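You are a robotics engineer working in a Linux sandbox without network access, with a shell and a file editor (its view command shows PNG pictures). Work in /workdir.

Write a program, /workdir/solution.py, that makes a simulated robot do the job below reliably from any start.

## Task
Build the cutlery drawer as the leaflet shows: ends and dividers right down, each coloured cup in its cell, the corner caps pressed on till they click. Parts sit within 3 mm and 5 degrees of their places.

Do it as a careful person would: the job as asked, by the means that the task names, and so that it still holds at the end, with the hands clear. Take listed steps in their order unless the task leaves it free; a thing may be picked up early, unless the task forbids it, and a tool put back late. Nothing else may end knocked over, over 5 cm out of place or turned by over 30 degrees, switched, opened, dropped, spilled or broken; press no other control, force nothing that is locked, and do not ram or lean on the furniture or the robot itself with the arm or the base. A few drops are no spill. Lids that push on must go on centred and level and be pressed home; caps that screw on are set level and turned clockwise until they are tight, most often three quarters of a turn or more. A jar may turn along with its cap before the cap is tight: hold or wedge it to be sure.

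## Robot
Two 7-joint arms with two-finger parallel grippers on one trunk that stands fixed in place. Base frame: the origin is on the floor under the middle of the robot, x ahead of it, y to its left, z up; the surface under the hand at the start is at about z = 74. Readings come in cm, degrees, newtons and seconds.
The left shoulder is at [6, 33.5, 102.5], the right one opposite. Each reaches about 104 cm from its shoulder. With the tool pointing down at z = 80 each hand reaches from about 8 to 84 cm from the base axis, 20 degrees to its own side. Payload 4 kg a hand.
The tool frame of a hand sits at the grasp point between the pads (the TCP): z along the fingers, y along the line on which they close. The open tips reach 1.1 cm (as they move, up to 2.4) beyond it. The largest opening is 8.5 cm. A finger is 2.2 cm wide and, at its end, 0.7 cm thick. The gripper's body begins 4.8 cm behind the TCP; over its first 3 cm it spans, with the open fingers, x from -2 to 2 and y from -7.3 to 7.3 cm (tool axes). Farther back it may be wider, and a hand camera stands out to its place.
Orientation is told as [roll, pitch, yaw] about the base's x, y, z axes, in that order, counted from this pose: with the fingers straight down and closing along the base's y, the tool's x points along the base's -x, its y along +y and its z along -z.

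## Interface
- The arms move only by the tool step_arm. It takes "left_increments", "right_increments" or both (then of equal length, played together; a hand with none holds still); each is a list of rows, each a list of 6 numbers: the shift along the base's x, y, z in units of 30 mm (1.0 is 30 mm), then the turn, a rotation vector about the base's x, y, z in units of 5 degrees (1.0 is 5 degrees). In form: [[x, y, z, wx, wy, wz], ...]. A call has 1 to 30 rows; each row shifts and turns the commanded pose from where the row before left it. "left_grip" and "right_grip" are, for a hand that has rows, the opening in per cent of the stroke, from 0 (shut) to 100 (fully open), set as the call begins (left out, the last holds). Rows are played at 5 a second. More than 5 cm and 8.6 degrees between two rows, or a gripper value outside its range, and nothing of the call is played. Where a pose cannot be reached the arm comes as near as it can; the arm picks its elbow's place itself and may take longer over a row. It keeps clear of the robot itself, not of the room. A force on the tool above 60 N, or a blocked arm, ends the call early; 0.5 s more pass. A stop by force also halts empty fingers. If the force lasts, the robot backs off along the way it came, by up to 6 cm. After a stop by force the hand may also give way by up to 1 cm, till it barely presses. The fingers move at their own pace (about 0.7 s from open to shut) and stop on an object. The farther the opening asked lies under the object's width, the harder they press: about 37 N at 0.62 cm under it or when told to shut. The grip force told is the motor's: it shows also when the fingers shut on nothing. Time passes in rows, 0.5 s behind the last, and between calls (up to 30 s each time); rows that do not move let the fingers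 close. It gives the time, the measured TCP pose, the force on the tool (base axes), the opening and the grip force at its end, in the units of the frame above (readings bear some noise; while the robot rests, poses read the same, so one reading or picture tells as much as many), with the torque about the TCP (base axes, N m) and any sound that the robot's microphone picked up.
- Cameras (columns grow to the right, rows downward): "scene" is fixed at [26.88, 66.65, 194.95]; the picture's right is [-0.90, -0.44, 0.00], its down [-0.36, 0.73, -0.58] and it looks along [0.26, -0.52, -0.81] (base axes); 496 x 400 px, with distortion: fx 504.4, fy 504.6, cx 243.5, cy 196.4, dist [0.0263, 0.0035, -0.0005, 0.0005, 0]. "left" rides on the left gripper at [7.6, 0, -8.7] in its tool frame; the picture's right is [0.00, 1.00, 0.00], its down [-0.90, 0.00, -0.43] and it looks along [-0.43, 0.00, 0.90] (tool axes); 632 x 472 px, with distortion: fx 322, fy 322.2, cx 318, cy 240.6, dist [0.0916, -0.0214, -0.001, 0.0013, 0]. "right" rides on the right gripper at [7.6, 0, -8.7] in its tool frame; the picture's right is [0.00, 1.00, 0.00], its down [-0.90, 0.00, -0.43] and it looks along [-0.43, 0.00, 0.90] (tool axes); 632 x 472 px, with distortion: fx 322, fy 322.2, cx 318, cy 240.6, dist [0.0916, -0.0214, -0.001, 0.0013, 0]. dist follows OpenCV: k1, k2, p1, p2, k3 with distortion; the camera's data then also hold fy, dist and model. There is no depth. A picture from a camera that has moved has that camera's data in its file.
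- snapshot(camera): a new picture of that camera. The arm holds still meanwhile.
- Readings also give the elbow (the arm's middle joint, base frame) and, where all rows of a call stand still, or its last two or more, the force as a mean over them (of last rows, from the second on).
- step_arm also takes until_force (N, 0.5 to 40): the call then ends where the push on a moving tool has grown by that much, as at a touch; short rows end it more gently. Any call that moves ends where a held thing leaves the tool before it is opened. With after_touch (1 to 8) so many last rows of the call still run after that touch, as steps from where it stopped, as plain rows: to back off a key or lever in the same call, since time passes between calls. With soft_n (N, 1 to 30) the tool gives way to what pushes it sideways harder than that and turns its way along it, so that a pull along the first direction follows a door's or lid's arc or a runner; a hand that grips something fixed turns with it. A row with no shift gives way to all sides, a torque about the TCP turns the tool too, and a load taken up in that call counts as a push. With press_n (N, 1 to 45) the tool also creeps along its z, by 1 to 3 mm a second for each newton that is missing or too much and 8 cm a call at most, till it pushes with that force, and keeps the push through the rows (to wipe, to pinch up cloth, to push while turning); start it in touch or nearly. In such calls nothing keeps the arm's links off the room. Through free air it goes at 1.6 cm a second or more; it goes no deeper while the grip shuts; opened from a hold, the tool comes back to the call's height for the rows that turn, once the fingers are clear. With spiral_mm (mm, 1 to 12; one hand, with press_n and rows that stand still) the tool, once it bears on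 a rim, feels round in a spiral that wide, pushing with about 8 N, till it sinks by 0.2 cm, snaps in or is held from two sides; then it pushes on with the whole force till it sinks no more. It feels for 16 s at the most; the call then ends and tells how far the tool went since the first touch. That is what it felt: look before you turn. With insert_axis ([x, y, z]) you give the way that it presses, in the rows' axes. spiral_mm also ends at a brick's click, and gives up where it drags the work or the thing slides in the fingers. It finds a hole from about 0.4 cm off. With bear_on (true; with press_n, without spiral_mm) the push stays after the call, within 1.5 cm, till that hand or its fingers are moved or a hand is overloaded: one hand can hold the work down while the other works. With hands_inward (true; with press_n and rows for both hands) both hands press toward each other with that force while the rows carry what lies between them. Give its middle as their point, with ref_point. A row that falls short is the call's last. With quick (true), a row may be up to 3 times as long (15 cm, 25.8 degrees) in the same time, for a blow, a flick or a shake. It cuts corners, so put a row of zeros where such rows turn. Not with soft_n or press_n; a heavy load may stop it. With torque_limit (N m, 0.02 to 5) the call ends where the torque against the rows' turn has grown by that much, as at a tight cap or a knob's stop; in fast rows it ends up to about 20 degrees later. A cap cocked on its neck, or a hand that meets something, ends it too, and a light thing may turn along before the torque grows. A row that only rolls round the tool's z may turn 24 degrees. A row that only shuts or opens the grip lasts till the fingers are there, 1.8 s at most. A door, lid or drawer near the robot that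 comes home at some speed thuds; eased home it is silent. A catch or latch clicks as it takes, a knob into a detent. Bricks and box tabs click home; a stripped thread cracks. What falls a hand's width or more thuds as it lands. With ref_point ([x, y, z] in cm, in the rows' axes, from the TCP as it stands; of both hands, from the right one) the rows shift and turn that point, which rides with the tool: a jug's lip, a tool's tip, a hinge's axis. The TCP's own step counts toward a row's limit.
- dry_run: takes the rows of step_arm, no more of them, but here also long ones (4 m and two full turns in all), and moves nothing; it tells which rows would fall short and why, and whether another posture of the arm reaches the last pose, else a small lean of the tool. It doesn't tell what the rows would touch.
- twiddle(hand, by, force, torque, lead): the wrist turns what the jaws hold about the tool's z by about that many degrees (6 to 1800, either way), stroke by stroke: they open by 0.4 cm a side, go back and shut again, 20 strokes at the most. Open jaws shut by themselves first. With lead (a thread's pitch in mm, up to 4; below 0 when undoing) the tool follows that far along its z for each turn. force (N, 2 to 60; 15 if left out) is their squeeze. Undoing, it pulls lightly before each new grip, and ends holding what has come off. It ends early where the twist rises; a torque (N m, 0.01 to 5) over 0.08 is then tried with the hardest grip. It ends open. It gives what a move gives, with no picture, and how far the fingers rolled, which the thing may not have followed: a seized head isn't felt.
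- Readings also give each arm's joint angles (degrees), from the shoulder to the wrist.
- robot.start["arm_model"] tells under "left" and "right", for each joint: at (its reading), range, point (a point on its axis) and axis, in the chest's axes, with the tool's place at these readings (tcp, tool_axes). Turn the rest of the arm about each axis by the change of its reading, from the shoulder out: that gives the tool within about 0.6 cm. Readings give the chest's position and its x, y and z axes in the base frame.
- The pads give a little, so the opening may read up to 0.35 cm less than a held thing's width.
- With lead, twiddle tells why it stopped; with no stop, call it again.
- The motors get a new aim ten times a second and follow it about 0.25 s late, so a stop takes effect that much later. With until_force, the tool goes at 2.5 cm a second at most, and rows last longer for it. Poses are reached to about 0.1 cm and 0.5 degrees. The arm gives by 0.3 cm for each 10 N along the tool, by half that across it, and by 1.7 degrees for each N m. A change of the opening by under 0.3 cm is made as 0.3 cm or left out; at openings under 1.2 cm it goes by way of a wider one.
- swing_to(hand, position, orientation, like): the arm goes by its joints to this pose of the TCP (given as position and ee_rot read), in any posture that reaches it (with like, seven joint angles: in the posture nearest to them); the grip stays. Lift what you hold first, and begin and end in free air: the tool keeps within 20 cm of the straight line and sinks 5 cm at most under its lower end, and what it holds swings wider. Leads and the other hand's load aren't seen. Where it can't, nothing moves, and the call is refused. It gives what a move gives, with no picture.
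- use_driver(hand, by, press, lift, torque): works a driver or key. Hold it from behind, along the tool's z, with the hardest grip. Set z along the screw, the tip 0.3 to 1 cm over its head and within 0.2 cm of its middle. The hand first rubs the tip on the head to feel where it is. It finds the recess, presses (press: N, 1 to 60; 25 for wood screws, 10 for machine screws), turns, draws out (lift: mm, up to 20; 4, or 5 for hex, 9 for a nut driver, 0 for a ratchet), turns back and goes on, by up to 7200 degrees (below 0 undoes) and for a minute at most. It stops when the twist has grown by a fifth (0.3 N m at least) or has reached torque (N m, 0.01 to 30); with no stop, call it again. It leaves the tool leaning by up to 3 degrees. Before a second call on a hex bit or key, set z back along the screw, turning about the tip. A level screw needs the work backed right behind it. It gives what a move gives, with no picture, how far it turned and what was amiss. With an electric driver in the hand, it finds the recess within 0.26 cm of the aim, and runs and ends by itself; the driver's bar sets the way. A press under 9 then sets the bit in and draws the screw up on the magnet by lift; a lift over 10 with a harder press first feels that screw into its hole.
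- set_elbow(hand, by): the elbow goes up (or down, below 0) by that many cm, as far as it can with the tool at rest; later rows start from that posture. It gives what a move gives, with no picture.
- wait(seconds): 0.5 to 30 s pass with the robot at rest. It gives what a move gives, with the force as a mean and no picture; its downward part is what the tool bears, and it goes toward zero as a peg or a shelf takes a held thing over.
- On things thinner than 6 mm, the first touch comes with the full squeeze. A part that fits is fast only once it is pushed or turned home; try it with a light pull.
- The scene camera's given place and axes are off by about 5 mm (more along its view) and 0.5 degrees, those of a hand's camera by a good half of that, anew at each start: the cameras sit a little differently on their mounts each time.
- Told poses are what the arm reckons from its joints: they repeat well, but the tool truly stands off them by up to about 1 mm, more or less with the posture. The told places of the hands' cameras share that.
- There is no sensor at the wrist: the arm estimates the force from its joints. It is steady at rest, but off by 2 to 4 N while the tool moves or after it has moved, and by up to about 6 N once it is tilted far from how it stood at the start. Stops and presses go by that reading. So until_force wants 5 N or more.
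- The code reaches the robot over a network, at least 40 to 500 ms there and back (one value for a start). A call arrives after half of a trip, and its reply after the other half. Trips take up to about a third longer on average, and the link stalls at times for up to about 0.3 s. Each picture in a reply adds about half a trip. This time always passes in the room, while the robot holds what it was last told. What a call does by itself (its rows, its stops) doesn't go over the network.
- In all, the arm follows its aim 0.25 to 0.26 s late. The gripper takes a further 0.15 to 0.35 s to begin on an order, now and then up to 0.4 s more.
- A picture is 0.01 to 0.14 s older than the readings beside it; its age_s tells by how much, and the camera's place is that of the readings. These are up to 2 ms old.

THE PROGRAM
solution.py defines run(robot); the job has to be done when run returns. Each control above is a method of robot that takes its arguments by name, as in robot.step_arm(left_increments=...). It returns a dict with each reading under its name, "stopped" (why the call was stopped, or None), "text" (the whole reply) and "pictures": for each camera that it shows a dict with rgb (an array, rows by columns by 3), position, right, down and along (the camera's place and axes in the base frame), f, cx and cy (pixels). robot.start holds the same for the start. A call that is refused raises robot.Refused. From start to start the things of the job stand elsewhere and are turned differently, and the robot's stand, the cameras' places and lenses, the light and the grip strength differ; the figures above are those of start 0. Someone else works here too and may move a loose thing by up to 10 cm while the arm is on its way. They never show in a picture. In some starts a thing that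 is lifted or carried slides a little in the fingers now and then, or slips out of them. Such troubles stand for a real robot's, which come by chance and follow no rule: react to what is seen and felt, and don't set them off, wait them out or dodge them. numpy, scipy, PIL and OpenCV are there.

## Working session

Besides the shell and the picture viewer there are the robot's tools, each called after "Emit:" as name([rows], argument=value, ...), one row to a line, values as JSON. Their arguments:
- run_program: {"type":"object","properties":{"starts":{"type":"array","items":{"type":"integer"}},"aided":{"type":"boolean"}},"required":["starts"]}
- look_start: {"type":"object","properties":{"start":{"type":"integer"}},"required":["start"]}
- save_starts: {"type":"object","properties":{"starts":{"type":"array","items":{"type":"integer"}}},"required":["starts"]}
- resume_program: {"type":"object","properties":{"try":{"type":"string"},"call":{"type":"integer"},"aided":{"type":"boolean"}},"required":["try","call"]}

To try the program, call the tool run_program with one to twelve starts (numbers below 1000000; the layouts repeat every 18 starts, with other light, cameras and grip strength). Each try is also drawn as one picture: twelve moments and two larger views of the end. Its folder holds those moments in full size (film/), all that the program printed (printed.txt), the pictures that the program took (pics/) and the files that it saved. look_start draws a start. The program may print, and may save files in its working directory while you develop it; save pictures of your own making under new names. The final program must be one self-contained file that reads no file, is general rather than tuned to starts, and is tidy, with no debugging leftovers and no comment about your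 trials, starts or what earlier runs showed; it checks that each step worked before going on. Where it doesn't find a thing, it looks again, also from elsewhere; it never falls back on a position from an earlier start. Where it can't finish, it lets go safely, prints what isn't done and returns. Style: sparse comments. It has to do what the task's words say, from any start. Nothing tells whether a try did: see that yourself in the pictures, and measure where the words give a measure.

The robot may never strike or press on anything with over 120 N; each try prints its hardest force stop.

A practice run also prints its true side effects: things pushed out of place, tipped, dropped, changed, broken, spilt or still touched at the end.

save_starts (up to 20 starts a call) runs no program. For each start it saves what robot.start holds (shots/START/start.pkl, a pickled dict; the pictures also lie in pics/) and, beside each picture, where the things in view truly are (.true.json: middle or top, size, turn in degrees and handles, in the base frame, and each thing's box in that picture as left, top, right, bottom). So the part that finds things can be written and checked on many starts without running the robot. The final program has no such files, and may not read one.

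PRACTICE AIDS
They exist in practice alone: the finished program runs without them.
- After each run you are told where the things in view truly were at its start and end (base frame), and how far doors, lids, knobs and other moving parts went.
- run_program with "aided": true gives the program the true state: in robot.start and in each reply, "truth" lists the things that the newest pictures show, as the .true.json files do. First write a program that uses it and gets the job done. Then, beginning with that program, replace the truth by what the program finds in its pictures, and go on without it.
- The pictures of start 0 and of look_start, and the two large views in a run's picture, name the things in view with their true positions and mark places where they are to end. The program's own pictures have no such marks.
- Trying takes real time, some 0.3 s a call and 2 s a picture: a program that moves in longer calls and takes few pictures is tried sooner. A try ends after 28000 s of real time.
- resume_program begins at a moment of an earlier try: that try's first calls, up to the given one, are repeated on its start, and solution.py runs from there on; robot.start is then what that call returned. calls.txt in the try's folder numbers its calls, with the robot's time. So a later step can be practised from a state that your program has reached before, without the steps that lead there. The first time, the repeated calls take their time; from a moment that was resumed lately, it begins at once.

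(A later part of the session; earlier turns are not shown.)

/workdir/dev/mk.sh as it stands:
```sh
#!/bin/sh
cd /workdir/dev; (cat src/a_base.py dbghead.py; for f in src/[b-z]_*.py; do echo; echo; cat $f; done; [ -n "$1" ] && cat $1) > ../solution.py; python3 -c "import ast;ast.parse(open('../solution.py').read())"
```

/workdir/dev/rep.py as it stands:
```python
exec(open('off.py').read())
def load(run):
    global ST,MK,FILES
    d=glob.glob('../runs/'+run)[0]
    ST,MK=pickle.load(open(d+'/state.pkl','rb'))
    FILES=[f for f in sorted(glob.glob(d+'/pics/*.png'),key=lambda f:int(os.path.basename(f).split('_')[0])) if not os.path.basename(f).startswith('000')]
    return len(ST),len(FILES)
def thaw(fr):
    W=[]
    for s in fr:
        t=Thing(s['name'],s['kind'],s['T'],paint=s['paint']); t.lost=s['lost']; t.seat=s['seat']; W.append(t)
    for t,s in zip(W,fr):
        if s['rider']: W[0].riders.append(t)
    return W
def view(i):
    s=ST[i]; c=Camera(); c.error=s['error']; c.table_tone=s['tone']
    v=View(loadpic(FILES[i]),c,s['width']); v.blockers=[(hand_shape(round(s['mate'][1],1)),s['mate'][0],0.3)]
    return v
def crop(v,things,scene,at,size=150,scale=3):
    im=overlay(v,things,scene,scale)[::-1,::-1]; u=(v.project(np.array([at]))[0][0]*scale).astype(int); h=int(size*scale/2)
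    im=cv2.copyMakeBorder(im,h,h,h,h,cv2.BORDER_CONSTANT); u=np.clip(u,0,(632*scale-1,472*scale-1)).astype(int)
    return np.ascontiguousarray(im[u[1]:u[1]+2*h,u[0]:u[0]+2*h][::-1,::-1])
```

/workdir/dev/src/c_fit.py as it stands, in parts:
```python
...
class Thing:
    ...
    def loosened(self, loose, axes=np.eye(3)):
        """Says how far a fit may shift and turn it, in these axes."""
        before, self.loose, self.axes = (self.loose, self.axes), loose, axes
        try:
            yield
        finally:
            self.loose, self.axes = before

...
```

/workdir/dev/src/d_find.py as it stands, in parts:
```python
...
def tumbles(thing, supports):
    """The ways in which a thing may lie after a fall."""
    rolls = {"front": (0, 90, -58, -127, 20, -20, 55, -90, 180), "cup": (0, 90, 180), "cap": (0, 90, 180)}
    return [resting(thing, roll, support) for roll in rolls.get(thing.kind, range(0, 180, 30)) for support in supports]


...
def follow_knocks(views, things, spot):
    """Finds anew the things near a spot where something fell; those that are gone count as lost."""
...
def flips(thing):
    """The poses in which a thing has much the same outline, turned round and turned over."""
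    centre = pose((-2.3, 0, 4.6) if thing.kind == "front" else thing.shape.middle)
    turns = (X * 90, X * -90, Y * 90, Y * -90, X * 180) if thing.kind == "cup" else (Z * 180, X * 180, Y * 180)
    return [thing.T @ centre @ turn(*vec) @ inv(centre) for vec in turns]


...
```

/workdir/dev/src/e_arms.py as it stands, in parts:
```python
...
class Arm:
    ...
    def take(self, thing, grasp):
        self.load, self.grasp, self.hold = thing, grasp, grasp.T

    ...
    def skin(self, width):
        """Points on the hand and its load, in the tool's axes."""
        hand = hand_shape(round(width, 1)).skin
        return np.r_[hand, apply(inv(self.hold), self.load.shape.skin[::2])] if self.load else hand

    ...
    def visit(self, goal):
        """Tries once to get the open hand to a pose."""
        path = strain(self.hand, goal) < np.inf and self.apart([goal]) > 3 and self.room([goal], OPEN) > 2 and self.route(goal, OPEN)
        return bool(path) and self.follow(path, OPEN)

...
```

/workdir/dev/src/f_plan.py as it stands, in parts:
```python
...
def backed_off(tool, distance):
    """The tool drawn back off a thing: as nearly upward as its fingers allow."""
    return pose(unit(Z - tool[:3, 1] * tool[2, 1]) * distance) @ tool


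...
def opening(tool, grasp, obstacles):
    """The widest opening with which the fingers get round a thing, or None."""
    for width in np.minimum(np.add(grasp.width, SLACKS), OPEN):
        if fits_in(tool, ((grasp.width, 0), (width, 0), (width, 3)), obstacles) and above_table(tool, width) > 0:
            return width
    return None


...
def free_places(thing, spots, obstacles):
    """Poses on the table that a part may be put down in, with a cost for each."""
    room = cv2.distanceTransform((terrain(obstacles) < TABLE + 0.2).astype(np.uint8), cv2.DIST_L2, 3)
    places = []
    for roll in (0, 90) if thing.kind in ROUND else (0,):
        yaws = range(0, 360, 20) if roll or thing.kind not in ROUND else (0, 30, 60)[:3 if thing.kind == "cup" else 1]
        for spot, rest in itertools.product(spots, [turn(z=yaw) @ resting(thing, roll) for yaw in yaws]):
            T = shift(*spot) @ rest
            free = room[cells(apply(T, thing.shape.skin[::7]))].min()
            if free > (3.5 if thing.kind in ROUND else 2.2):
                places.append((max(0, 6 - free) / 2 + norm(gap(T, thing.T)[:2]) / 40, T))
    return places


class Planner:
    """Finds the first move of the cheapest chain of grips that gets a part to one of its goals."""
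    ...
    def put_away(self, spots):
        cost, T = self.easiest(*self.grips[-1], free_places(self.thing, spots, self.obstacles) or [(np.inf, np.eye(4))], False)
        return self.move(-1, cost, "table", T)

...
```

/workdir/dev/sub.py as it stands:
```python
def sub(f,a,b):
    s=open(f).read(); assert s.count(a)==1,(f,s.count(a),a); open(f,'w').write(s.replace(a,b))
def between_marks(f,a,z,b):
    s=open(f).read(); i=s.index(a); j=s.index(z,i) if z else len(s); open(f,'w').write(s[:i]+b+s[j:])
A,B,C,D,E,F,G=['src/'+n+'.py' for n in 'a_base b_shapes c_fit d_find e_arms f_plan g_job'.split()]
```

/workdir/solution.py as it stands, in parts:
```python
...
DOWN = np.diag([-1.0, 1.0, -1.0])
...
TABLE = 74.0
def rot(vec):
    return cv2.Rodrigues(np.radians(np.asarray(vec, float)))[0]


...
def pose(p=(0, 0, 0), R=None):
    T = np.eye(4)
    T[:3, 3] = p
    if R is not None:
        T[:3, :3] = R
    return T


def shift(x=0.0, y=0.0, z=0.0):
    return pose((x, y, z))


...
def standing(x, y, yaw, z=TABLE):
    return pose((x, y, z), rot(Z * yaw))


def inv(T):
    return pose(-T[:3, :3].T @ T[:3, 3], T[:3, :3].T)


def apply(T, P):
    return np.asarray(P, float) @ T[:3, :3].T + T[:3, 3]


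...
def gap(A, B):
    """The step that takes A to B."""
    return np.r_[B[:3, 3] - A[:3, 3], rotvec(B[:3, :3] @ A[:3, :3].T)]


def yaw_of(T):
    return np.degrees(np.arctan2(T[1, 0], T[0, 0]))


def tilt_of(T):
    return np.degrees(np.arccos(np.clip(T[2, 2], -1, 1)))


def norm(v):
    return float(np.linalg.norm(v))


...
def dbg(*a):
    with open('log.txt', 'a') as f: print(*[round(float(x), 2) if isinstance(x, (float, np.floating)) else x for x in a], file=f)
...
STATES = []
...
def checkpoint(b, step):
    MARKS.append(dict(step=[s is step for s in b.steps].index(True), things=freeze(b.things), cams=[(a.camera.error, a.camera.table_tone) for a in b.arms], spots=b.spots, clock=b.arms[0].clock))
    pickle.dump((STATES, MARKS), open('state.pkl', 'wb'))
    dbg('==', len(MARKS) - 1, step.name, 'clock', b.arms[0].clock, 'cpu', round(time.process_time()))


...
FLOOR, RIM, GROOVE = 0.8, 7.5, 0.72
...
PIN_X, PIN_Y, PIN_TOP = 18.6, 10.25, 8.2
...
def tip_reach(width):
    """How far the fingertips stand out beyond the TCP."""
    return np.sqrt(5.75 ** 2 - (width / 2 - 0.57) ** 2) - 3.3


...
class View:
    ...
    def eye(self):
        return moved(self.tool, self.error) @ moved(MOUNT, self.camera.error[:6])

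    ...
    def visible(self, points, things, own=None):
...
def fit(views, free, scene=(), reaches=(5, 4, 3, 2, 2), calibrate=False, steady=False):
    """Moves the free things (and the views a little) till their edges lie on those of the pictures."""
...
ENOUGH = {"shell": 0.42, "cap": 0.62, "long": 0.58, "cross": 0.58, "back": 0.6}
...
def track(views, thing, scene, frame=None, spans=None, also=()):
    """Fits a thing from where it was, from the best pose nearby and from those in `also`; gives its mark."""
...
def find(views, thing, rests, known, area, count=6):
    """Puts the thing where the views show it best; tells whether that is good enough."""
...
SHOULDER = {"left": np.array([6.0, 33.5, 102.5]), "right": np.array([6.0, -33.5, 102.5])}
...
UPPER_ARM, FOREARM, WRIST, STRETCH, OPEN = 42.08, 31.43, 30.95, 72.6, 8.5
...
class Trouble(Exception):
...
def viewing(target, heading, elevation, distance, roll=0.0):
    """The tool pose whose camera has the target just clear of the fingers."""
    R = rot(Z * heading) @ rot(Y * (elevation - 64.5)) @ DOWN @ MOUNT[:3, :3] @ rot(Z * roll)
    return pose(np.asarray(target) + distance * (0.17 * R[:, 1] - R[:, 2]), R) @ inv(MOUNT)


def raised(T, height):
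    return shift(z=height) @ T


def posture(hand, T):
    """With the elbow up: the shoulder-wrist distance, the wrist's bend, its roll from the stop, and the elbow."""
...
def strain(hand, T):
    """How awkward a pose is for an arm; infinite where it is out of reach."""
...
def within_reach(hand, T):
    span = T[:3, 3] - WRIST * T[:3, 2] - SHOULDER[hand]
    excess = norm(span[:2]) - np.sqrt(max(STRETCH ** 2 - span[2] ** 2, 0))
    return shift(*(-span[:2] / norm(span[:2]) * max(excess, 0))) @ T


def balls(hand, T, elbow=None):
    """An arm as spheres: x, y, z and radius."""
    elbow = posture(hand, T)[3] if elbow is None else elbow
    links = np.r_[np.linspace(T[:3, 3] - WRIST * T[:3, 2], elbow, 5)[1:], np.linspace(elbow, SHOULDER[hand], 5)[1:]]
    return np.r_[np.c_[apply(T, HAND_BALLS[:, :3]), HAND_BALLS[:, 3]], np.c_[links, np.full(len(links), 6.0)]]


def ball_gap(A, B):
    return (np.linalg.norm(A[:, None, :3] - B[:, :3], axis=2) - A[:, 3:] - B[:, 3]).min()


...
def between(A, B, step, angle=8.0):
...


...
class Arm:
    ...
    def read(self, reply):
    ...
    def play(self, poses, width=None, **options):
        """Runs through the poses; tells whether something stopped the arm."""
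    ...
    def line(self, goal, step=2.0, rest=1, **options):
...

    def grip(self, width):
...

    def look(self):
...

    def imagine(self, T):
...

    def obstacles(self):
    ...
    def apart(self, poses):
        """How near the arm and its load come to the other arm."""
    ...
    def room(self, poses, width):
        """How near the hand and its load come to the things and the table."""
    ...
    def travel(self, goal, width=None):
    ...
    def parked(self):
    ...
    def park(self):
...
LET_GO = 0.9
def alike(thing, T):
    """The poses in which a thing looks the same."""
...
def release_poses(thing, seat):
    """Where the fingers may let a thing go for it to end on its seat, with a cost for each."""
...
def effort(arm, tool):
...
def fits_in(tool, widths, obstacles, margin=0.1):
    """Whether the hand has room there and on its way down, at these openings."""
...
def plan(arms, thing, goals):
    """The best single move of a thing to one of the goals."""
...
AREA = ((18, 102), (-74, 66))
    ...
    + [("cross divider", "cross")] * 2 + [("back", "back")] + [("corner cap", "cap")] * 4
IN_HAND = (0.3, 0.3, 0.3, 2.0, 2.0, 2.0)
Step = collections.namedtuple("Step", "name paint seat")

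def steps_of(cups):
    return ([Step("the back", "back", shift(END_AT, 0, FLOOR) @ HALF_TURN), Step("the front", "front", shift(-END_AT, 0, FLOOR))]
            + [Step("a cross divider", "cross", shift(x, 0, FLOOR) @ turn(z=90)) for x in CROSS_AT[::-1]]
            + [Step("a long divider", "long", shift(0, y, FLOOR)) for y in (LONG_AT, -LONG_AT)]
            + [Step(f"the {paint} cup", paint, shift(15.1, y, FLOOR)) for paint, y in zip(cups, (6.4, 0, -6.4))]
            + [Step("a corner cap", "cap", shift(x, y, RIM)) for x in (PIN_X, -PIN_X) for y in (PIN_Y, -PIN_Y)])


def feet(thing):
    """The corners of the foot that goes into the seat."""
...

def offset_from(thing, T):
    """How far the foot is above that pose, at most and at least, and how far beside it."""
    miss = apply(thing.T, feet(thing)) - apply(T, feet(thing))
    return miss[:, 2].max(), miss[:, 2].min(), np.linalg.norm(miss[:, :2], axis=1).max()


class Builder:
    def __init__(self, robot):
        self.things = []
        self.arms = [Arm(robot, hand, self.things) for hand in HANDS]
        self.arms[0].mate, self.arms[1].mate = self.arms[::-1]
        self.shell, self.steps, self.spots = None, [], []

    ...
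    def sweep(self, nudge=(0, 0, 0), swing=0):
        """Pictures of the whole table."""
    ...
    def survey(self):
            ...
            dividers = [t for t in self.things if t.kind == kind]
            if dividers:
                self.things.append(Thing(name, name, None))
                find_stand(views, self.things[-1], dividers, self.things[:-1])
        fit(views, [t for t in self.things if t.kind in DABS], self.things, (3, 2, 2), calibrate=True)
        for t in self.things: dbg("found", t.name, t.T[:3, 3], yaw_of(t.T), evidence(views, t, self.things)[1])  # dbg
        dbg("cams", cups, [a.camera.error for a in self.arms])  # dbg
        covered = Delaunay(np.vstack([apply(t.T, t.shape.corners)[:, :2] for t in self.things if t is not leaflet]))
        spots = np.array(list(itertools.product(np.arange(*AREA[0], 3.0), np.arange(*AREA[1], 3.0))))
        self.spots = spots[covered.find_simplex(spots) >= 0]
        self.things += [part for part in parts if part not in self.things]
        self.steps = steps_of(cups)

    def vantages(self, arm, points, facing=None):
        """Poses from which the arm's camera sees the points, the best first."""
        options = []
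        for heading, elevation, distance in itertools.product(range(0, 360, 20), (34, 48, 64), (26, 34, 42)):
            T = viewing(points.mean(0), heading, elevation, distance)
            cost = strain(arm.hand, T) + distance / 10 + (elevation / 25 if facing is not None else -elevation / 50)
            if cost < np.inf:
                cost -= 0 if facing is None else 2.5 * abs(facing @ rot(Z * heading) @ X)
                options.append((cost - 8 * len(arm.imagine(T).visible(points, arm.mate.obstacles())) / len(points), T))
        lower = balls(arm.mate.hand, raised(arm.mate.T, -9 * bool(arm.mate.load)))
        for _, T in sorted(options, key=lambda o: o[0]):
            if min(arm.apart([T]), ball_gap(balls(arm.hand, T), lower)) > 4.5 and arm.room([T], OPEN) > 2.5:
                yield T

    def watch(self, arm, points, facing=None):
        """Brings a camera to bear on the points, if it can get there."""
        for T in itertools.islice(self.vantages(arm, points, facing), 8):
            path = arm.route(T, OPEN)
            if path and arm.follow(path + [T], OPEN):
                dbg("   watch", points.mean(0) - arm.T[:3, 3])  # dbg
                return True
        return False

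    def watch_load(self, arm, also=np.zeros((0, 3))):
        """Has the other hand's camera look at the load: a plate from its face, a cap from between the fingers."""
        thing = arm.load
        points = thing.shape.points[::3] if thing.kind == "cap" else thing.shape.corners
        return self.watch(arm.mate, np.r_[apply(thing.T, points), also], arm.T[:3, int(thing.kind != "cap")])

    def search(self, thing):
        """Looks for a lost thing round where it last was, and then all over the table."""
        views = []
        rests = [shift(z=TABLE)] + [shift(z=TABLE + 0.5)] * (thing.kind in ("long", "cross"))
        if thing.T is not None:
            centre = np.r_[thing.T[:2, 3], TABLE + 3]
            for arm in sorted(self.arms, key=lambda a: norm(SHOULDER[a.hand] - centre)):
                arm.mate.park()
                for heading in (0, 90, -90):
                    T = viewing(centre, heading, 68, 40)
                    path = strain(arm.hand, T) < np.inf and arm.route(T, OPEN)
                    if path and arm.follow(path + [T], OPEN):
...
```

View /workdir/pics/z.png

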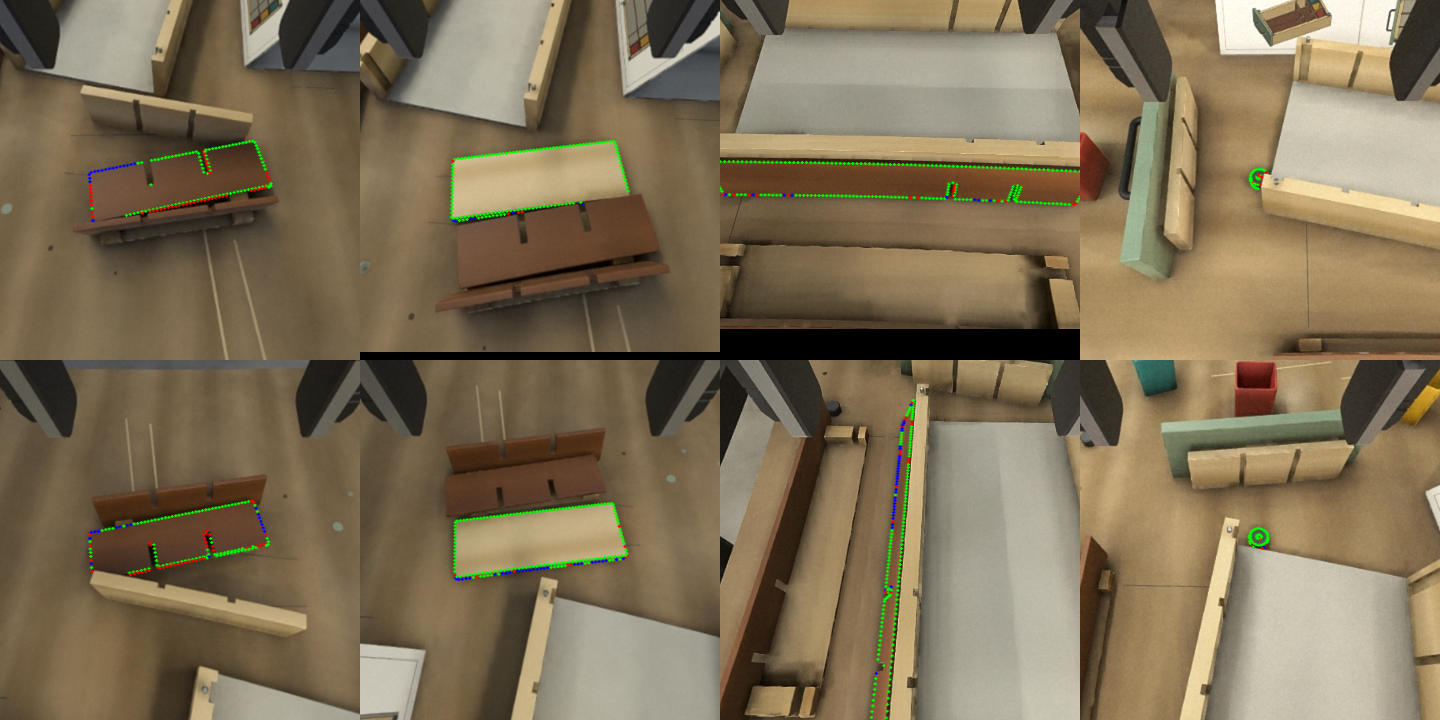

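```bash
cd /workdir/dev; cat > /tmp/e.py <<'E'
exec(open('sub.py').read())
sub(F,"    for roll in (0, 90) if thing.kind in ROUND else (0,):\n        yaws = range(0, 360, 20) if roll or thing.kind not in ROUND else (0, 30, 60)[:3 if thing.kind == \"cup\" else 1]",
"    lying = round(tilt_of(thing.T) / 90) * 90\n    for roll in {0, 90 * bool(lying), lying} if thing.kind in ROUND else {0}:\n        yaws = range(0, 360, 20) if roll == 90 or thing.kind not in ROUND else (0, 30, 60)[:3 if thing.kind == \"cup\" else 1]")
between_marks(G,"IN_HAND =","def steps_of",'''# sideways tries when a part catches on its way in
NUDGES = [(0, 0), (0, 0), (0.2, 0), (-0.2, 0), (0, 0.2), (0, -0.2), (0.38, 0), (-0.38, 0), (0, 0.38), (0, -0.38)]
SEATED = 0.2


class Step:
    def __init__(self, name, paint, seat):
        self.name, self.paint, self.seat, self.part, self.done = name, paint, seat, None, False


''')
sub(G,"np.arange(*AREA[0], 3.0), np.arange(*AREA[1], 3.0)","np.arange(*AREA[0], 4.0), np.arange(*AREA[1], 4.0)")
sub(G,'''        self.things += [part for part in parts if part not in self.things]
''','''        self.things += [part for part in parts if part not in self.things]
''')
between_marks(G,"    def vantages(",None,'''    def vantages(self, arm, points, facing=None):
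        """Poses from which the arm's camera sees the points, the best first."""
        options = []
        for heading, elevation, distance in itertools.product(range(0, 360, 20), (34, 48, 64), (26, 34, 42)):
            T = viewing(points.mean(0), heading, elevation, distance)
            cost = strain(arm.hand, T) + distance / 10 + (elevation / 25 if facing is not None else -elevation / 50)
            if cost < np.inf:
                cost -= 0 if facing is None else 2.5 * abs(facing @ rot(Z * heading) @ X)
                options.append((cost - 8 * len(arm.imagine(T).visible(points, arm.mate.obstacles())) / len(points), T))
        lower = balls(arm.mate.hand, raised(arm.mate.T, -9 * bool(arm.mate.load)))
        for _, T in sorted(options, key=lambda o: o[0]):
            if min(arm.apart([T]), ball_gap(balls(arm.hand, T), lower)) > 4.5 and arm.room([T], OPEN) > 2.5:
                yield T

    def watch(self, arm, points, facing=None, skip=0):
        """Brings a camera to bear on the points, if it can get there."""
        return any(arm.visit(T) for T in itertools.islice(self.vantages(arm, points, facing), skip, skip + 8))

    def watch_load(self, arm, also=np.zeros((0, 3))):
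        """Has the other hand's camera look at the load: a plate from its face, a cap from between the fingers."""
        thing = arm.load
        points = thing.shape.points[::3] if thing.kind == "cap" else thing.shape.corners
        return self.watch(arm.mate, np.r_[apply(thing.T, points), also], arm.T[:3, int(thing.kind != "cap")], 3 * len(thing.mishaps))

    def known(self, thing):
        return [t for t in self.scene() if t is not thing and t not in thing.riders]

    def search(self, thing):
        """Looks for a lost thing round where it last was, and then all over the table."""
        last, views, free = thing.T, [], [arm for arm in self.arms if not arm.load]

        def look_through(area, supports):
            rests = [shift(z=TABLE)] if thing is self.shell else tumbles(thing, supports)
            mark = find(views, thing, rests, self.known(thing), area, 12, thing is not self.shell) if len(views) > 1 else 0
            dbg("   search", len(STATES) - 1, len(views), thing.name, mark, *([apply(thing.T, thing.shape.middle), yaw_of(thing.T), tilt_of(thing.T)] if mark else []))  # dbg
            if mark and thing.kind == "back" and last is not None:
                thing.T = min((thing.T, flips(thing)[1]), key=lambda T: norm(gap(last, T)[3:]) + tilt_of(T))
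            thing.T = thing.T if mark else last
            return mark

        if last is not None:
            centre = np.r_[apply(last, thing.shape.middle)[:2], TABLE + 2]
            for arm in sorted(free, key=lambda a: norm(SHOULDER[a.hand] - centre)):
                arm.mate.park()
                views += [arm.look() for heading, elevation in SEARCH if arm.visit(viewing(centre, heading, elevation, 37))]
                follow_knocks(views, self.known(thing), apply(shift(z=TABLE - last[2, 3]) @ last, thing.shape.skin[::9]))
                if look_through(centre[:2, None] + (-24, 24), (0, 1.5) if thing.kind not in ROUND else (0,)) > 0.75:
                    return
        if thing.lost and len(free) > 1:
            views += self.sweep(np.random.default_rng(len(thing.mishaps)).uniform(-5, 5, 3) * (1, 1, 0))
            look_through(AREA, (0, 1.5, 6.8))
        if thing.lost:
            thing.mishaps.append(np.eye(4))

    def confirm(self, views, thing, steady=True):
        before = thing.T
        mark = track(views, thing, self.scene(), steady=steady)
        dbg("   seen", len(STATES) - 1, thing.name, thing.T[:3, 3], yaw_of(thing.T), mark)  # dbg
        if mark < ENOUGH.get(thing.kind, 0.5) - 0.1:
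            thing.T, thing.lost = before, True
            raise Trouble(f"the {thing.name} is not where it was")

    def close_on(self, arm, thing, grasp):
        arm.grip(max(0, grasp.width - (0.45 if thing.kind == "cup" else 0.8)))
        dbg("   gripped", arm.width, grasp.width)  # dbg
        if not -0.45 < arm.width - grasp.width < 0.3:
            raise Trouble(f"the grip on the {thing.name} failed")

    def pick(self, move, thing):
        arm, grasp = move.arm, move.grasp
        thing.T = move.start
        width = opening(thing.T @ grasp.T, grasp, self.known(thing))
        thing.mishaps.append(thing.T @ grasp.T)
        arm.mate.park()
        arm.travel(backed_off(thing.T @ grasp.T, 11), OPEN)
        self.confirm([arm.look()], thing)
        try:
            arm.play([arm.T] * 2 + between(arm.T, backed_off(thing.T @ grasp.T, max(grasp.depth, 1) + 1.2), 1.5), width, until_force=8)
            self.confirm([arm.look()], thing)
            tool = thing.T @ grasp.T
            above = backed_off(tool, grasp.depth + 0.8)
            arm.play(between(arm.T, above, 0.5) + between(above, tool, 0.45) + [tool], until_force=7)
            dbg("   round", gap(arm.T, tool))  # dbg
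            if norm(gap(arm.T, tool)[:3]) > 0.35:
                raise Trouble(f"the fingers do not get round the {thing.name}")
            self.close_on(arm, thing, grasp)
        except Trouble:
            arm.grip(width)
            arm.line(backed_off(arm.T, grasp.depth + 2), 1.0)
            thing.lost = True
            raise
        thing.mishaps.pop()
        arm.take(thing, grasp)
        arm.line(backed_off(arm.T, 2.5), 0.8)

    def measure(self, arm, watched, with_shell=True):
        """Finds the load in the fingers, and the shell, as the holding arm reckons."""
        thing, views = arm.load, [arm.look()] + ([arm.mate.look()] if watched else [])
        views[-1].sway, views[0].sway = (0.1, 0.1), (0.005, 0.005)
        shell, scene, before = self.shell, self.scene(), thing.T
        if thing.kind == "cap":
            thing.T, frame, spans = arm.T @ inv(arm.grasp.T), pose(thing.T[:3, 3]), (0, 0, 1.0, 0, 0, 0)
            loose = thing.loosened((0.05, 0.05, 0.3, 1.0, 1.0, 0.1))
        else:
            frame, spans = arm.T @ shift(z=1), (1.0, 0, 1.4, 0, 8, 0)
            loose = thing.loosened((0.3, 0.08, 0.3, 0.6, 2.2, 0.6), arm.T[:3, :3])
        with loose, shell.loosened((1, 1, 0.1, 0.12, 0.12, 4)):
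            if with_shell:
                shell.T = standing(*shell.T[:2, 3], yaw_of(shell.T))
                self.confirm(views, shell, False)
            mark = track(views, thing, scene, frame, spans)
            fit(views, [thing] + [shell] * with_shell, scene, (3, 2, 2))
        dbg("   in hand", mark, gap(before, thing.T), views[-1].error)  # dbg
        if mark < 0.35:
            thing.T = before
            if thing.kind != "cap":
                raise Trouble(f"the {thing.name} is not to be seen in the fingers")
        arm.hold = inv(thing.T) @ arm.T

    def set_in(self, arm, place):
        """Lowers the load to a pose in the shell's axes, stage by stage under both cameras."""
        thing, nudges, goal = arm.load, iter(NUDGES[1:]), place
        entry = (PIN_TOP if thing.kind == "cap" else RIM) - goal[2, 3]
        stages = {"cap": (-0.9,), "cup": (entry - 2, 0), "long": (entry - 0.9, 3.1, 1.6, -0.35)}.get(thing.kind, (entry - 0.9, 2.5, -0.35))

        def aim(height):
            return raised(self.shell.T @ goal, height) @ arm.hold

        arm.travel(aim(entry + 2.2))
        watched = self.watch_load(arm, apply(raised(self.shell.T @ goal, entry + 0.5), feet(thing) * 1.1))
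        stopped, tolerance = False, 0.11
        for _ in range(26):
            self.measure(arm, watched)
            high, low, aside = offset_from(thing, self.shell.T @ goal)
            dbg("   at", high, low, aside, gap(thing.T, self.shell.T @ goal))  # dbg
            if high < (0.35 if thing.kind == "cup" else 0.14 + 0.1 * stopped) and aside < 0.35 and thing.kind != "cap":
                return
            outside = low > entry - 0.25 or thing.kind == "cap"
            if low < entry + 0.3 and (aside > 0.6 or outside):
                arm.line(raised(arm.T, entry + 0.8 - low), 0.8)
                goal = shift(*next(nudges, NUDGES[0])) @ place
                height = entry + 0.8
            elif outside and high < entry + 1.3 and aside < tolerance and high - low < 2 * tolerance:
                height = stages[0]
            elif outside:
                height, tolerance = entry + 0.8, tolerance + 0.025
            elif stopped or high - low > 0.5:
                height = high + 0.9
            else:
                height = next(h for h in stages if h < low - 0.6 or h == stages[-1])
            if posture(arm.hand, aim(height))[0] > STRETCH + 0.7:
                raise Trouble(f"the place of the {thing.name} is out of reach")
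            if height > high - 0.2 or height > entry:
                stopped = arm.line(aim(height), 0.8, 2)
                continue
            brink = aim(min(low, max(height + 0.9, 0.9 if thing.kind == "cap" else 0.4)))
            stopped = arm.play(between(arm.T, brink, 0.45) + between(brink, aim(height), 0.15) + [aim(height)], until_force=8)
            if thing.kind == "cap": dbg("   cap at", offset_from(thing, self.shell.T @ goal))  # dbg
            if thing.kind == "cap" and ("snap" in arm.heard or offset_from(thing, self.shell.T @ goal)[0] < 0.3):
                return
        raise Trouble(f"the {thing.name} does not go in")

    def let_go(self, arm):
        arm.load = None
        arm.grip(arm.grasp.width + LET_GO)
        clear = raised(arm.T, arm.grasp.depth + 1)
        arm.play(between(arm.T, clear, 0.8) + between(clear, within_reach(arm.hand, raised(arm.T, 9)), 2))

    def put_down(self, arm, T):
        thing = arm.load
        arm.travel(raised(T, 2.5) @ arm.hold)
        if thing.kind not in ROUND:
            with contextlib.suppress(Trouble):
                self.measure(arm, self.watch_load(arm), False)
        if thing.lost:
            raise Trouble(f"the {thing.name} slipped out")
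        if not arm.line(raised(T, 1.0) @ arm.hold, 0.45, until_force=8):
            arm.line(raised(T, -0.3) @ arm.hold, 0.15, until_force=6)
        dbg("   down", gap(T, thing.T))  # dbg
        if not arm.grasp.seats:
            arm.line(raised(arm.T, 0.25), 0.15)
        self.let_go(arm)
        thing.T, thing.lost = T, not arm.grasp.seats or tilt_of(T) > 1

    def hand_over(self, giver, T, grasp):
        """Passes the load to the other hand."""
        thing, taker = giver.load, giver.mate
        taker.park()
        giver.travel(T @ giver.hold)
        taker.travel(thing.T @ grasp.T @ shift(z=-10), OPEN)
        width = grasp.width + SLACKS[0]
        try:
            self.measure(giver, True, False)
            tool = thing.T @ grasp.T
            taker.play([taker.T] * 3 + between(taker.T, tool @ shift(z=-grasp.depth - 2), 1.2), width, until_force=8)
            taker.line(tool, 0.5, until_force=7)
            dbg("   round", gap(taker.T, tool))  # dbg
            if norm(gap(taker.T, tool)[:3]) > 0.5:
                raise Trouble(f"the fingers do not get round the {thing.name}")
            self.close_on(taker, thing, grasp)
        except Trouble:
            taker.grip(width)
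            taker.line(T @ grasp.T @ shift(z=-10), 1.2)
            raise
        giver.load = None
        taker.take(thing, grasp)
        giver.grip(giver.grasp.width + 1.5)
        giver.line(giver.T @ shift(z=-10), 1.2)
        giver.park()

    def inspect(self, views, thing, seat):
        """Finds a part at its seat; tells how far above and beside it it is."""
        shell, scene = self.shell, self.scene()
        for view in views:
            view.sway = (0.07, 0.07)
        with shell.loosened((1, 1, 0.1, 0.12, 0.12, 4)), thing.loosened((0.3, 0.3, 0.3, 2.0, 2.0, 0.1 if thing.kind == "cap" else 2.0)):
            self.confirm(views, shell, False)
            thing.T = shell.T @ seat
            mark = track(views, thing, scene, thing.T, (0.4, 0.4, 2.2 if thing.kind == "cup" else 1.2, 0, 0, 0))
            fit(views, [shell, thing], scene, (3, 2, 2))
        high, _, aside = offset_from(thing, shell.T @ seat)
        dbg("   inspect", thing.name, mark, high, aside, gap(shell.T @ seat, thing.T))  # dbg
        return (high, aside) if mark > 0.35 else (np.inf, np.inf)

    def press(self, thing, spot, forces):
        """Pushes straight down on a spot of a part with the shut fingertips; tells whether it clicked."""
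        options = []
        for arm, twist, lean, heading in itertools.product(self.arms, range(0, 360, 30), (0, 12, 24, 36), (-30, 0, 30)):
            R = rot(rot(Z * heading) @ Y * -lean) @ rot(Z * (twist + yaw_of(self.shell.T))) @ DOWN
            hold = pose(R=R) @ shift(*-np.r_[np.clip(-R[2, :2] / 0.15, -1, 1) * (0.75, 0.6), tip_reach(0)])
            tool = pose(apply(thing.T, spot)) @ hold
            options.append((effort(arm, tool, thing.mishaps) - 4 * R[2, 1] ** 2 + (lean / 15) ** 2 + 0.3 * arm.parked(), arm, hold))
        for cost, arm, hold in sorted(options, key=lambda o: o[0]):
            if cost < np.inf and fits_in(pose(apply(thing.T, spot)) @ hold, ((0, 0), (0, 3)), self.known(thing), 0.2):
                break
        else:
            raise Trouble(f"the {thing.name} cannot be pressed")
        thing.mishaps.append(pose(apply(thing.T, spot)) @ hold)
        arm.travel(pose(apply(thing.T, spot) + Z * 7) @ hold, 4.5)
        self.confirm([arm.look()], self.shell)
        touch, arm.heard = pose(apply(thing.T, spot)) @ hold, ""
        arm.play([arm.T] * 3 + between(arm.T, raised(touch, 0.9), 1.0) + [raised(touch, 0.9)], 0)
        arm.line(raised(touch, -0.8), 0.15, until_force=8)
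        dbg("   touched", gap(touch, arm.T)[:3], arm.force)  # dbg
        for force in forces:
            if "snap" not in arm.heard and arm.T[2, 3] > touch[2, 3] - 2:
                arm.play([arm.T] * 10, press_n=force, insert_axis=[0, 0, -1])
                dbg("   pressed", force, gap(touch, arm.T)[:3], arm.force)  # dbg
        arm.play(between(arm.T, raised(touch, 1.5), 0.6) + between(raised(touch, 1.5), within_reach(arm.hand, raised(touch, 8)), 2))
        arm.grip(OPEN)
        return "snap" in arm.heard

    def next_move(self, step):
        """The part to use for a step, and what to do with it first."""
        for thing in self.things:
            if thing.lost and len(thing.mishaps) < 12 and (thing.T is not None and thing not in self.missing or thing is self.shell):
                self.search(thing)
                self.missing += [thing] * thing.lost
        if self.shell.lost:
            raise Trouble("the shell is not to be found")
        loose = [arm.load for arm in self.arms if arm.load] or [t for t in self.things if t.paint == step.paint and t.seat is None]
        if all(t.lost for t in loose):
            self.search(loose[0])
        planners, goals = [Planner(self.arms, t) for t in loose if not t.lost], release_poses(loose[0], self.shell.T @ step.seat)
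        if not planners:
            raise Trouble(f"the {loose[0].name} is not to be found")
        move, planner = min(((p.plan(goals, self.spots), p) for p in planners), key=lambda m: m[0].cost)
        if move.cost == np.inf and planner.holder:
            move = planner.put_away(self.spots)
        dbg(" plan", step.name, move.cost, move.arm.hand, move.end, move.grasp.width, move.goal is not None and move.goal[:3, 3])  # dbg
        if move.cost == np.inf:
            planner.thing.lost = not planner.holder
            raise Trouble(f"there is no way to bring the {planner.thing.name} to its place")
        return planner.thing, move

    def bring(self, step):
        """Gets a part to the step's seat, with fresh grips on the way if one grip cannot do."""
        for _ in range(7):
            thing, move = self.next_move(step)
            arm, place = move.arm, inv(self.shell.T) @ move.goal
            if not arm.load:
                self.pick(move, thing)
            thing.mishaps.append(move.goal @ arm.hold)
            arm.heard = ""
            if move.end == "seat":
                self.set_in(arm, place)
                self.let_go(arm)
            elif move.end == "table":
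                self.put_down(arm, move.goal)
            else:
                self.hand_over(arm, move.goal, move.onward)
            thing.mishaps.pop()
            if move.end == "seat":
                step.part, step.clicked = thing, "snap" in arm.heard
                step.seat = thing.seat = min(alike(thing, step.seat), key=lambda T: norm(gap(T, place)[3:]))
                self.shell.riders.append(thing)
                return
        raise Trouble(f"the {thing.name} does not get to its place")

    def settle(self, step):
        """Makes sure that the step's part is right down, and a cap clicked on."""
        thing = step.part
        for attempt in range(4):
            near = [arm for arm in self.arms if not arm.parked()]
            if attempt or not near:
                near = [arm for arm in self.arms if self.watch(arm, apply(thing.T, thing.shape.corners), skip=2 * attempt)]
            high, aside = self.inspect([arm.look() for arm in near], thing, step.seat)
            if high < np.inf:
                thing.seat = inv(self.shell.T) @ thing.T
            if high < (0.45 if thing.kind == "cap" else SEATED) and aside < 0.3 and (thing.kind != "cap" or step.clicked):
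                thing.seat = thing.seat if thing.kind == "cup" else step.seat
                thing.T, step.done = self.shell.T @ thing.seat, True
                return
            if thing.kind == "cap" and high < 0.45 and aside < 0.4:
                thing.seat = raised(step.seat, 0.1)
                step.clicked = self.press(thing, Z * 1.3, (30, 38, 45))
            elif attempt and thing.kind != "cap" and high < 2.5 and aside < 0.5:
                self.press(thing, max(press_spots(thing), key=lambda spot: apply(thing.T, spot)[2]), (8 + 6 * attempt,))
            elif attempt:
                break
        if thing.kind == "cap" and high < 0.45 and aside < 0.3:
            raise Trouble(f"the {thing.name} has not clicked")
        self.shell.riders.remove(thing)
        step.part, thing.seat, thing.lost = None, None, True
        raise Trouble(f"the {thing.name} is not in its place")

    def carry_out(self, step):
        for _ in range(9):
            checkpoint(self, step)  # dbg
            try:
                if self.shell.lost:
                    self.search(self.shell)
                if not step.part:
                    self.bring(step)
                self.settle(step)
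                return True
            except Trouble as trouble:
                print(f"Trying again with {step.name}: {trouble}.")
                dbg("!!", trouble)  # dbg
        return False

    def withdraw(self):
        """Puts down what is still held and takes both hands away."""
        for arm in self.arms:
            with contextlib.suppress(Trouble):
                if arm.load:
                    move = Planner(self.arms, arm.load).put_away(self.spots)
                    if move.cost < np.inf:
                        self.put_down(arm, move.goal)
        for arm in self.arms:
            with contextlib.suppress(Trouble):
                arm.park()


def run(robot):
    builder = Builder(robot)
    try:
        builder.survey()
        for step in builder.steps:
            if not builder.carry_out(step) and step.paint in ("back", "front", "cross", "long"):
                break
    except Trouble as trouble:
        print(f"Not done: {trouble}.")
    builder.withdraw()
    for step in builder.steps:
        if not step.done:
            print(f"Not done: {step.name} is not in its place.")
''')
sub(G,"self.part, self.done = name, paint, seat, None, False","self.part = name, paint, seat, None\n        self.clicked, self.done = False, False")
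sub(G,"self.shell, self.steps, self.spots = None, [], []","self.shell, self.steps, self.spots, self.missing = None, [], [], []")
sub(G,"# sideways tries","SEARCH = ((0, 62), (90, 58), (-90, 58), (180, 82), (45, 42), (-45, 42))\n# sideways tries")
sub(G,'''def offset_from(''','''def press_spots(thing):
    """Where a fingertip may push a part down."""
    top = np.array(EDGES[thing.kind][0].point, float)
    if thing.kind == "cup":
        return [top + rot(Z * 90 * k) @ X * 2.67 for k in range(4)]
    return [top + np.cross(EDGES[thing.kind][0].closing, Z) * along for along in ((8.7, -8.7) if thing.kind == "long" else (1.5, -1.5))]


def offset_from(''')
E
python3 /tmp/e.py; ./mk.sh; python3 -m pyflakes ../solution.py 2>/dev/null | head; (python3 t12.py "range(0,18,2)" > /tmp/a1 2>&1 & python3 t12.py "range(1,18,2)" > /tmp/a2 2>&1; wait); sort -n /tmp/a1 /tmp/a2
```

```text
0 [ 71. -11.] -90 bac r5.7>table[ 50 -42  74] r0.0 fro l0.1 cro r0.0 cro r0.0 lon r1.1 lon r0.0 tea r1.5l27 yel l4.7>table[58 22 74] r0.5 red l3.7l45 cap r0.5 cap r0.0 cap r7.3l32 cap r0.3 t 20
1 [66. -2.] -85 bac r5.0>table[ 50 -18  74] r0.0 fro l0.0 cro r0.0 cro r0.0 lon r0.5 lon r0.0 tea l3.4l45 yel l2.8l27 red l0.8 cap r0.5 cap r0.1 cap l0.8 cap r0.2 t 20
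2 [60. -8.] -106 bac r1.4 fro l0.0 cro r0.0 cro r0.0 lon r0.1 lon l0.0 tea r1.0 yel l0.7 red l0.2 cap r0.0 cap r0.0 cap r2.1l36 cap r0.4 t 22
3 [ 62. -12.] 78 bac r0.7 fro r1.4l27 cro r0.1 cro r0.0 lon r0.1 lon r0.1 tea l0.0 yel l1.2 red l0.5 cap l0.0 cap l0.5 cap r0.0 cap r0.0 t 23
4 [ 61. -15.] 79 bac r0.1 fro r0.6 cro r0.0 cro r0.0 lon r0.1 lon r0.2 tea r0.0 yel l0.1 red l0.5 cap r0.0 cap r0.7 cap r0.1 cap r0.2 t 26
5 [52. -4.] 87 bac r0.1 fro l1.2 cro r0.0 cro r0.0 lon r0.2 lon r0.1 tea l0.1 yel l0.0 red l0.0 cap r0.0 cap l0.5 cap r0.1 cap r0.1 t 22
6 [68.  4.] -90 bac r2.3 fro l5.0>table[46 18 74] l0.0 cro r0.1 cro r0.1 lon l0.7 lon l0.0 tea l2.2l36 yel l1.2l27 red l0.5 cap r0.5 cap r0.1 cap l1.4 cap l0.6 t 22
7 [57. -0.] -103 bac r0.9 fro l0.0 cro r0.0 cro r0.0 lon l0.0 lon l0.0 tea l0.8 yel l0.3 red l0.0 cap r0.0 cap l0.0 cap l0.5 cap l0.1 t 22
8 [57. -8.] -92 bac r4.0 fro l0.0 cro r0.0 cro r0.0 lon r0.0 lon l0.0 tea r0.5 yel l1.2l27 red l0.5 cap r0.0 cap r0.0 cap l0.3 cap r0.1 t 23
9 [72. -1.] 100 bac r2.3l27 fro l6.1>table[50 26 74] r0.5 cro r0.9 cro r0.6 lon l0.6 lon l3.1l27 tea l0.0 yel l0.1 red l0.5 cap l0.0 cap l0.6 cap r0.0 cap r10.3l28 t 22
10 [68. -2.] 85 bac r4.7 fro l4.5l27 cro r1.4 cro r0.4 lon l0.1 lon r0.6 tea l0.0 yel l0.5 red l0.4 cap l0.0 cap l0.5 cap r0.0 cap r1.2 t 21
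11 [77. -1.] -100 bac r6.2>table[ 54 -34  74] r0.1 fro l0.5 cro r0.2 cro r0.6 lon r5.9l36 lon r1.2l27 tea r3.9l36 yel l2.9l36 red l1.2l27 cap r1.2l27 cap r0.0 cap l11.5l28 cap r2.6l36 t 23
12 [68. -6.] -79 bac r5.2>table[ 50 -26  74] r0.0 fro l0.0 cro r0.1 cro r0.1 lon l1.1 lon r0.0 tea r2.0l27 yel l3.4l45 red l1.9l27 cap r0.6 cap r0.0 cap r4.5>table[ 50 -22  74] l1.0 cap r0.0 t 24
13 [66. -7.] -93 bac r4.8>table[ 50 -34  74] r0.0 fro l0.0 cro r0.0 cro r0.0 lon r0.1 lon r0.0 tea r2.2l36 yel l2.3l36 red l1.2l27 cap r0.1 cap r0.0 cap l1.7 cap l0.1 t 26
14 [68.  0.] 97 bac r2.3l27 fro l9.5>table[70 38 74] l4.5l45 cro r1.4 cro r0.4 lon r0.1 lon l0.7 tea l0.0 yel l0.1 red l0.1 cap l0.1 cap l0.3 cap r0.0 cap r4.6l20 t 27
15 [73. -5.] -94 bac r5.7>table[50 18 74] r0.3 fro l5.3>table[70 30 74] l0.9 cro r0.1 cro r0.1 lon r3.9l27 lon r0.3 tea l4.8>table[50 22 74] r0.5 yel l3.3l45 red l1.7l27 cap r0.6 cap r0.0 cap l10.3l27 cap l0.0 t 18
16 [67. -7.] -86 bac r5.8>table[ 42 -30  74] r0.4 fro l0.0 cro r0.0 cro r0.0 lon r0.3 lon r0.0 tea l5.2>table[54 22 74] r0.5 yel l3.6l45 red r1.2l27 cap r0.5 cap r0.0 cap l1.7 cap r0.2 t 22
17 [ 68. -16.] -89 bac r4.2>table[ 46 -46  74] r0.0 fro l1.9 cro r0.0 cro r0.0 lon r0.1 lon r0.0 tea r0.3 yel l5.5l27>table[50 22 74] r0.2 red r2.4l36 cap r0.4 cap r0.0 cap r3.9l28 cap r0.0 t 22
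```

Emit:
run_program(starts=[47,44])

```text
start 47: the program crashed; ended at 781 s after 424 calls; force stops 1, the hardest at 60 N; side effects: none; picture: runs/026_start47/film.png
truly, at the start (base frame, cm): drawer shell middle [76.8, -1.5, 78.1], turned -100.0 degrees; drawer back middle [77.1, -27.5, 77.3], turned -92.0 degrees; cutlery drawer front middle [75.2, 30.3, 78.6], turned -89.0 degrees; cross divider middle [70.1, -35.3, 77.2], turned -27.0 degrees; long divider middle [50.7, -1.4, 77.2], turned -95.0 degrees; cross divider middle [68.0, -39.3, 77.2], turned -27.0 degrees; long divider middle [55.1, -1.8, 77.2], turned -95.0 degrees; drawer cup middle [69.1, 46.1, 77.3], turned -72.0 degrees; drawer cup middle [79.9, 41.3, 77.3], turned -104.0 degrees; drawer cup middle [57.0, 39.3, 77.3], turned 37.0 degrees; corner cap middle [50.8, 27.4, 74.6], turned -22.0 degrees; corner cap middle [56.9, 28.0, 74.6], turned 153.0 degrees; corner cap middle [53.8, -24.0, 74.6], turned -8.0 degrees; corner cap middle [54.4, -42.3, 74.6], turned 85.0 degrees; long stand middle [52.9, -1.6, 75.0], turned -95.0 degrees; short stand middle [69.0, -37.3, 75.0], turned -27.0 degrees
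truly, at the end (base frame, cm): drawer shell middle [75.9, -1.2, 78.1], turned -102.0 degrees; drawer back middle [72.1, -19.4, 78.1], turned 78.0 degrees; cutlery drawer front middle [80.3, 19.9, 79.4], turned -102.0 degrees; cross divider middle [73.5, -12.8, 77.5], turned -12.0 degrees; long divider middle [79.0, -1.8, 77.5], turned -102.0 degrees; cross divider middle [74.8, -6.5, 77.5], turned -12.0 degrees; long divider middle [72.8, -0.5, 77.5], turned -102.0 degrees; drawer cup middle [66.6, -14.7, 78.1], turned -12.0 degrees; drawer cup middle [72.8, -15.8, 78.1], turned 168.0 degrees; drawer cup middle [79.0, -17.2, 78.1], turned -12.0 degrees; corner cap middle [56.9, 28.0, 74.6], turned 153.0 degrees; corner cap middle [53.8, -24.0, 74.6], turned -8.0 degrees; corner cap middle [54.4, -42.3, 74.6], turned 85.0 degrees
Trying again with a corner cap: the corner cap is not in its place.
Traceback (most recent call last):
  File "solution.py", line 1903, in run
    if not builder.carry_out(step) and step.paint in ("back", "front", "cross", "long"):
           ~~~~~~~~~~~~~~~~~^^^^^^
  File "solution.py", line 1877, in carry_out
    self.bring(step)
    ~~~~~~~~~~^^^^^^
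  File "solution.py", line 1822, in bring
    thing, move = self.next_move(step)
                  ~~~~~~~~~~~~~~^^^^^^
  File "solution.py", line 1801, in next_move
    self.missing += [thing] * thing.lost
                    ~~~~~~~~^~~~~~~~~~~~
TypeError: can't multiply sequence by non-int of type 'numpy.bool'

start 44: the program ran to its end; ended at 1294 s after 828 calls; force stops 0; side effects: cd long is still touched; picture: runs/026_start44/film.png
truly, at the start (base frame, cm): drawer shell middle [57.1, -8.0, 78.1], turned -92.0 degrees; drawer back middle [54.9, -33.4, 77.3], turned -92.0 degrees; cutlery drawer front middle [56.1, 21.1, 78.6], turned -104.0 degrees; cross divider middle [58.4, -38.5, 77.2], turned -8.0 degrees; long divider middle [33.3, -5.5, 77.2], turned -92.0 degrees; cross divider middle [57.8, -42.9, 77.2], turned -8.0 degrees; long divider middle [37.8, -5.7, 77.2], turned -92.0 degrees; drawer cup middle [50.2, 44.7, 77.3], turned 117.0 degrees; drawer cup middle [61.6, 33.1, 77.3], turned -82.0 degrees; drawer cup middle [40.6, 33.9, 77.3], turned -116.0 degrees; corner cap middle [40.4, 23.7, 74.6], turned -152.0 degrees; corner cap middle [30.2, 19.7, 74.6], turned 170.0 degrees; corner cap middle [34.1, -34.6, 74.6], turned 43.0 degrees; corner cap middle [41.6, -43.6, 74.6], turned -22.0 degrees; short stand middle [58.1, -40.7, 75.0], turned -8.0 degrees; long stand middle [35.6, -5.6, 75.0], turned -92.0 degrees
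truly, at the end (base frame, cm): drawer shell middle [57.3, -11.1, 78.1], turned -93.0 degrees; drawer back middle [56.6, -29.7, 78.1], turned 87.0 degrees; cutlery drawer front middle [58.3, 10.4, 79.4], turned -93.0 degrees; cross divider middle [57.1, -16.5, 77.5], turned -2.0 degrees; long divider middle [61.8, 18.2, 76.8], turned 180.0 degrees; cross divider middle [56.9, -22.9, 77.5], turned -2.0 degrees; long divider middle [27.1, 14.1, 76.8], turned 180.0 degrees; drawer cup middle [50.2, 44.7, 77.3], turned 117.0 degrees; drawer cup middle [61.6, 33.1, 77.3], turned -82.0 degrees; drawer cup middle [40.6, 33.9, 77.3], turned -116.0 degrees; corner cap middle [40.4, 23.7, 74.6], turned -152.0 degrees; corner cap middle [30.2, 19.7, 74.6], turned 170.0 degrees; corner cap middle [34.1, -34.6, 74.6], turned 43.0 degrees; corner cap middle [41.6, -43.6, 74.6], turned -22.0 degrees
Trying again with a long divider: the long divider does not go in.
Trying again with a long divider: the long divider does not go in.
Trying again with a long divider: the long divider does not go in.
Trying again with a long divider: the long divider does not go in.
Trying again with a long divider: the long divider does not go in.
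Trying again with a long divider: the long divider does not go in.
Trying again with a long divider: the long divider does not go in.
Trying again with a long divider: the long divider does not go in.
Trying again with a long divider: the long divider does not go in.
Not done: a long divider is not in its place.
Not done: a long divider is not in its place.
Not done: the teal cup is not in its place.
Not done: the yellow cup is not in its place.
Not done: the red cup is not in its place.
Not done: a corner cap is not in its place.
Not done: a corner cap is not in its place.
Not done: a corner cap is not in its place.
Not done: a corner cap is not in its place.
```

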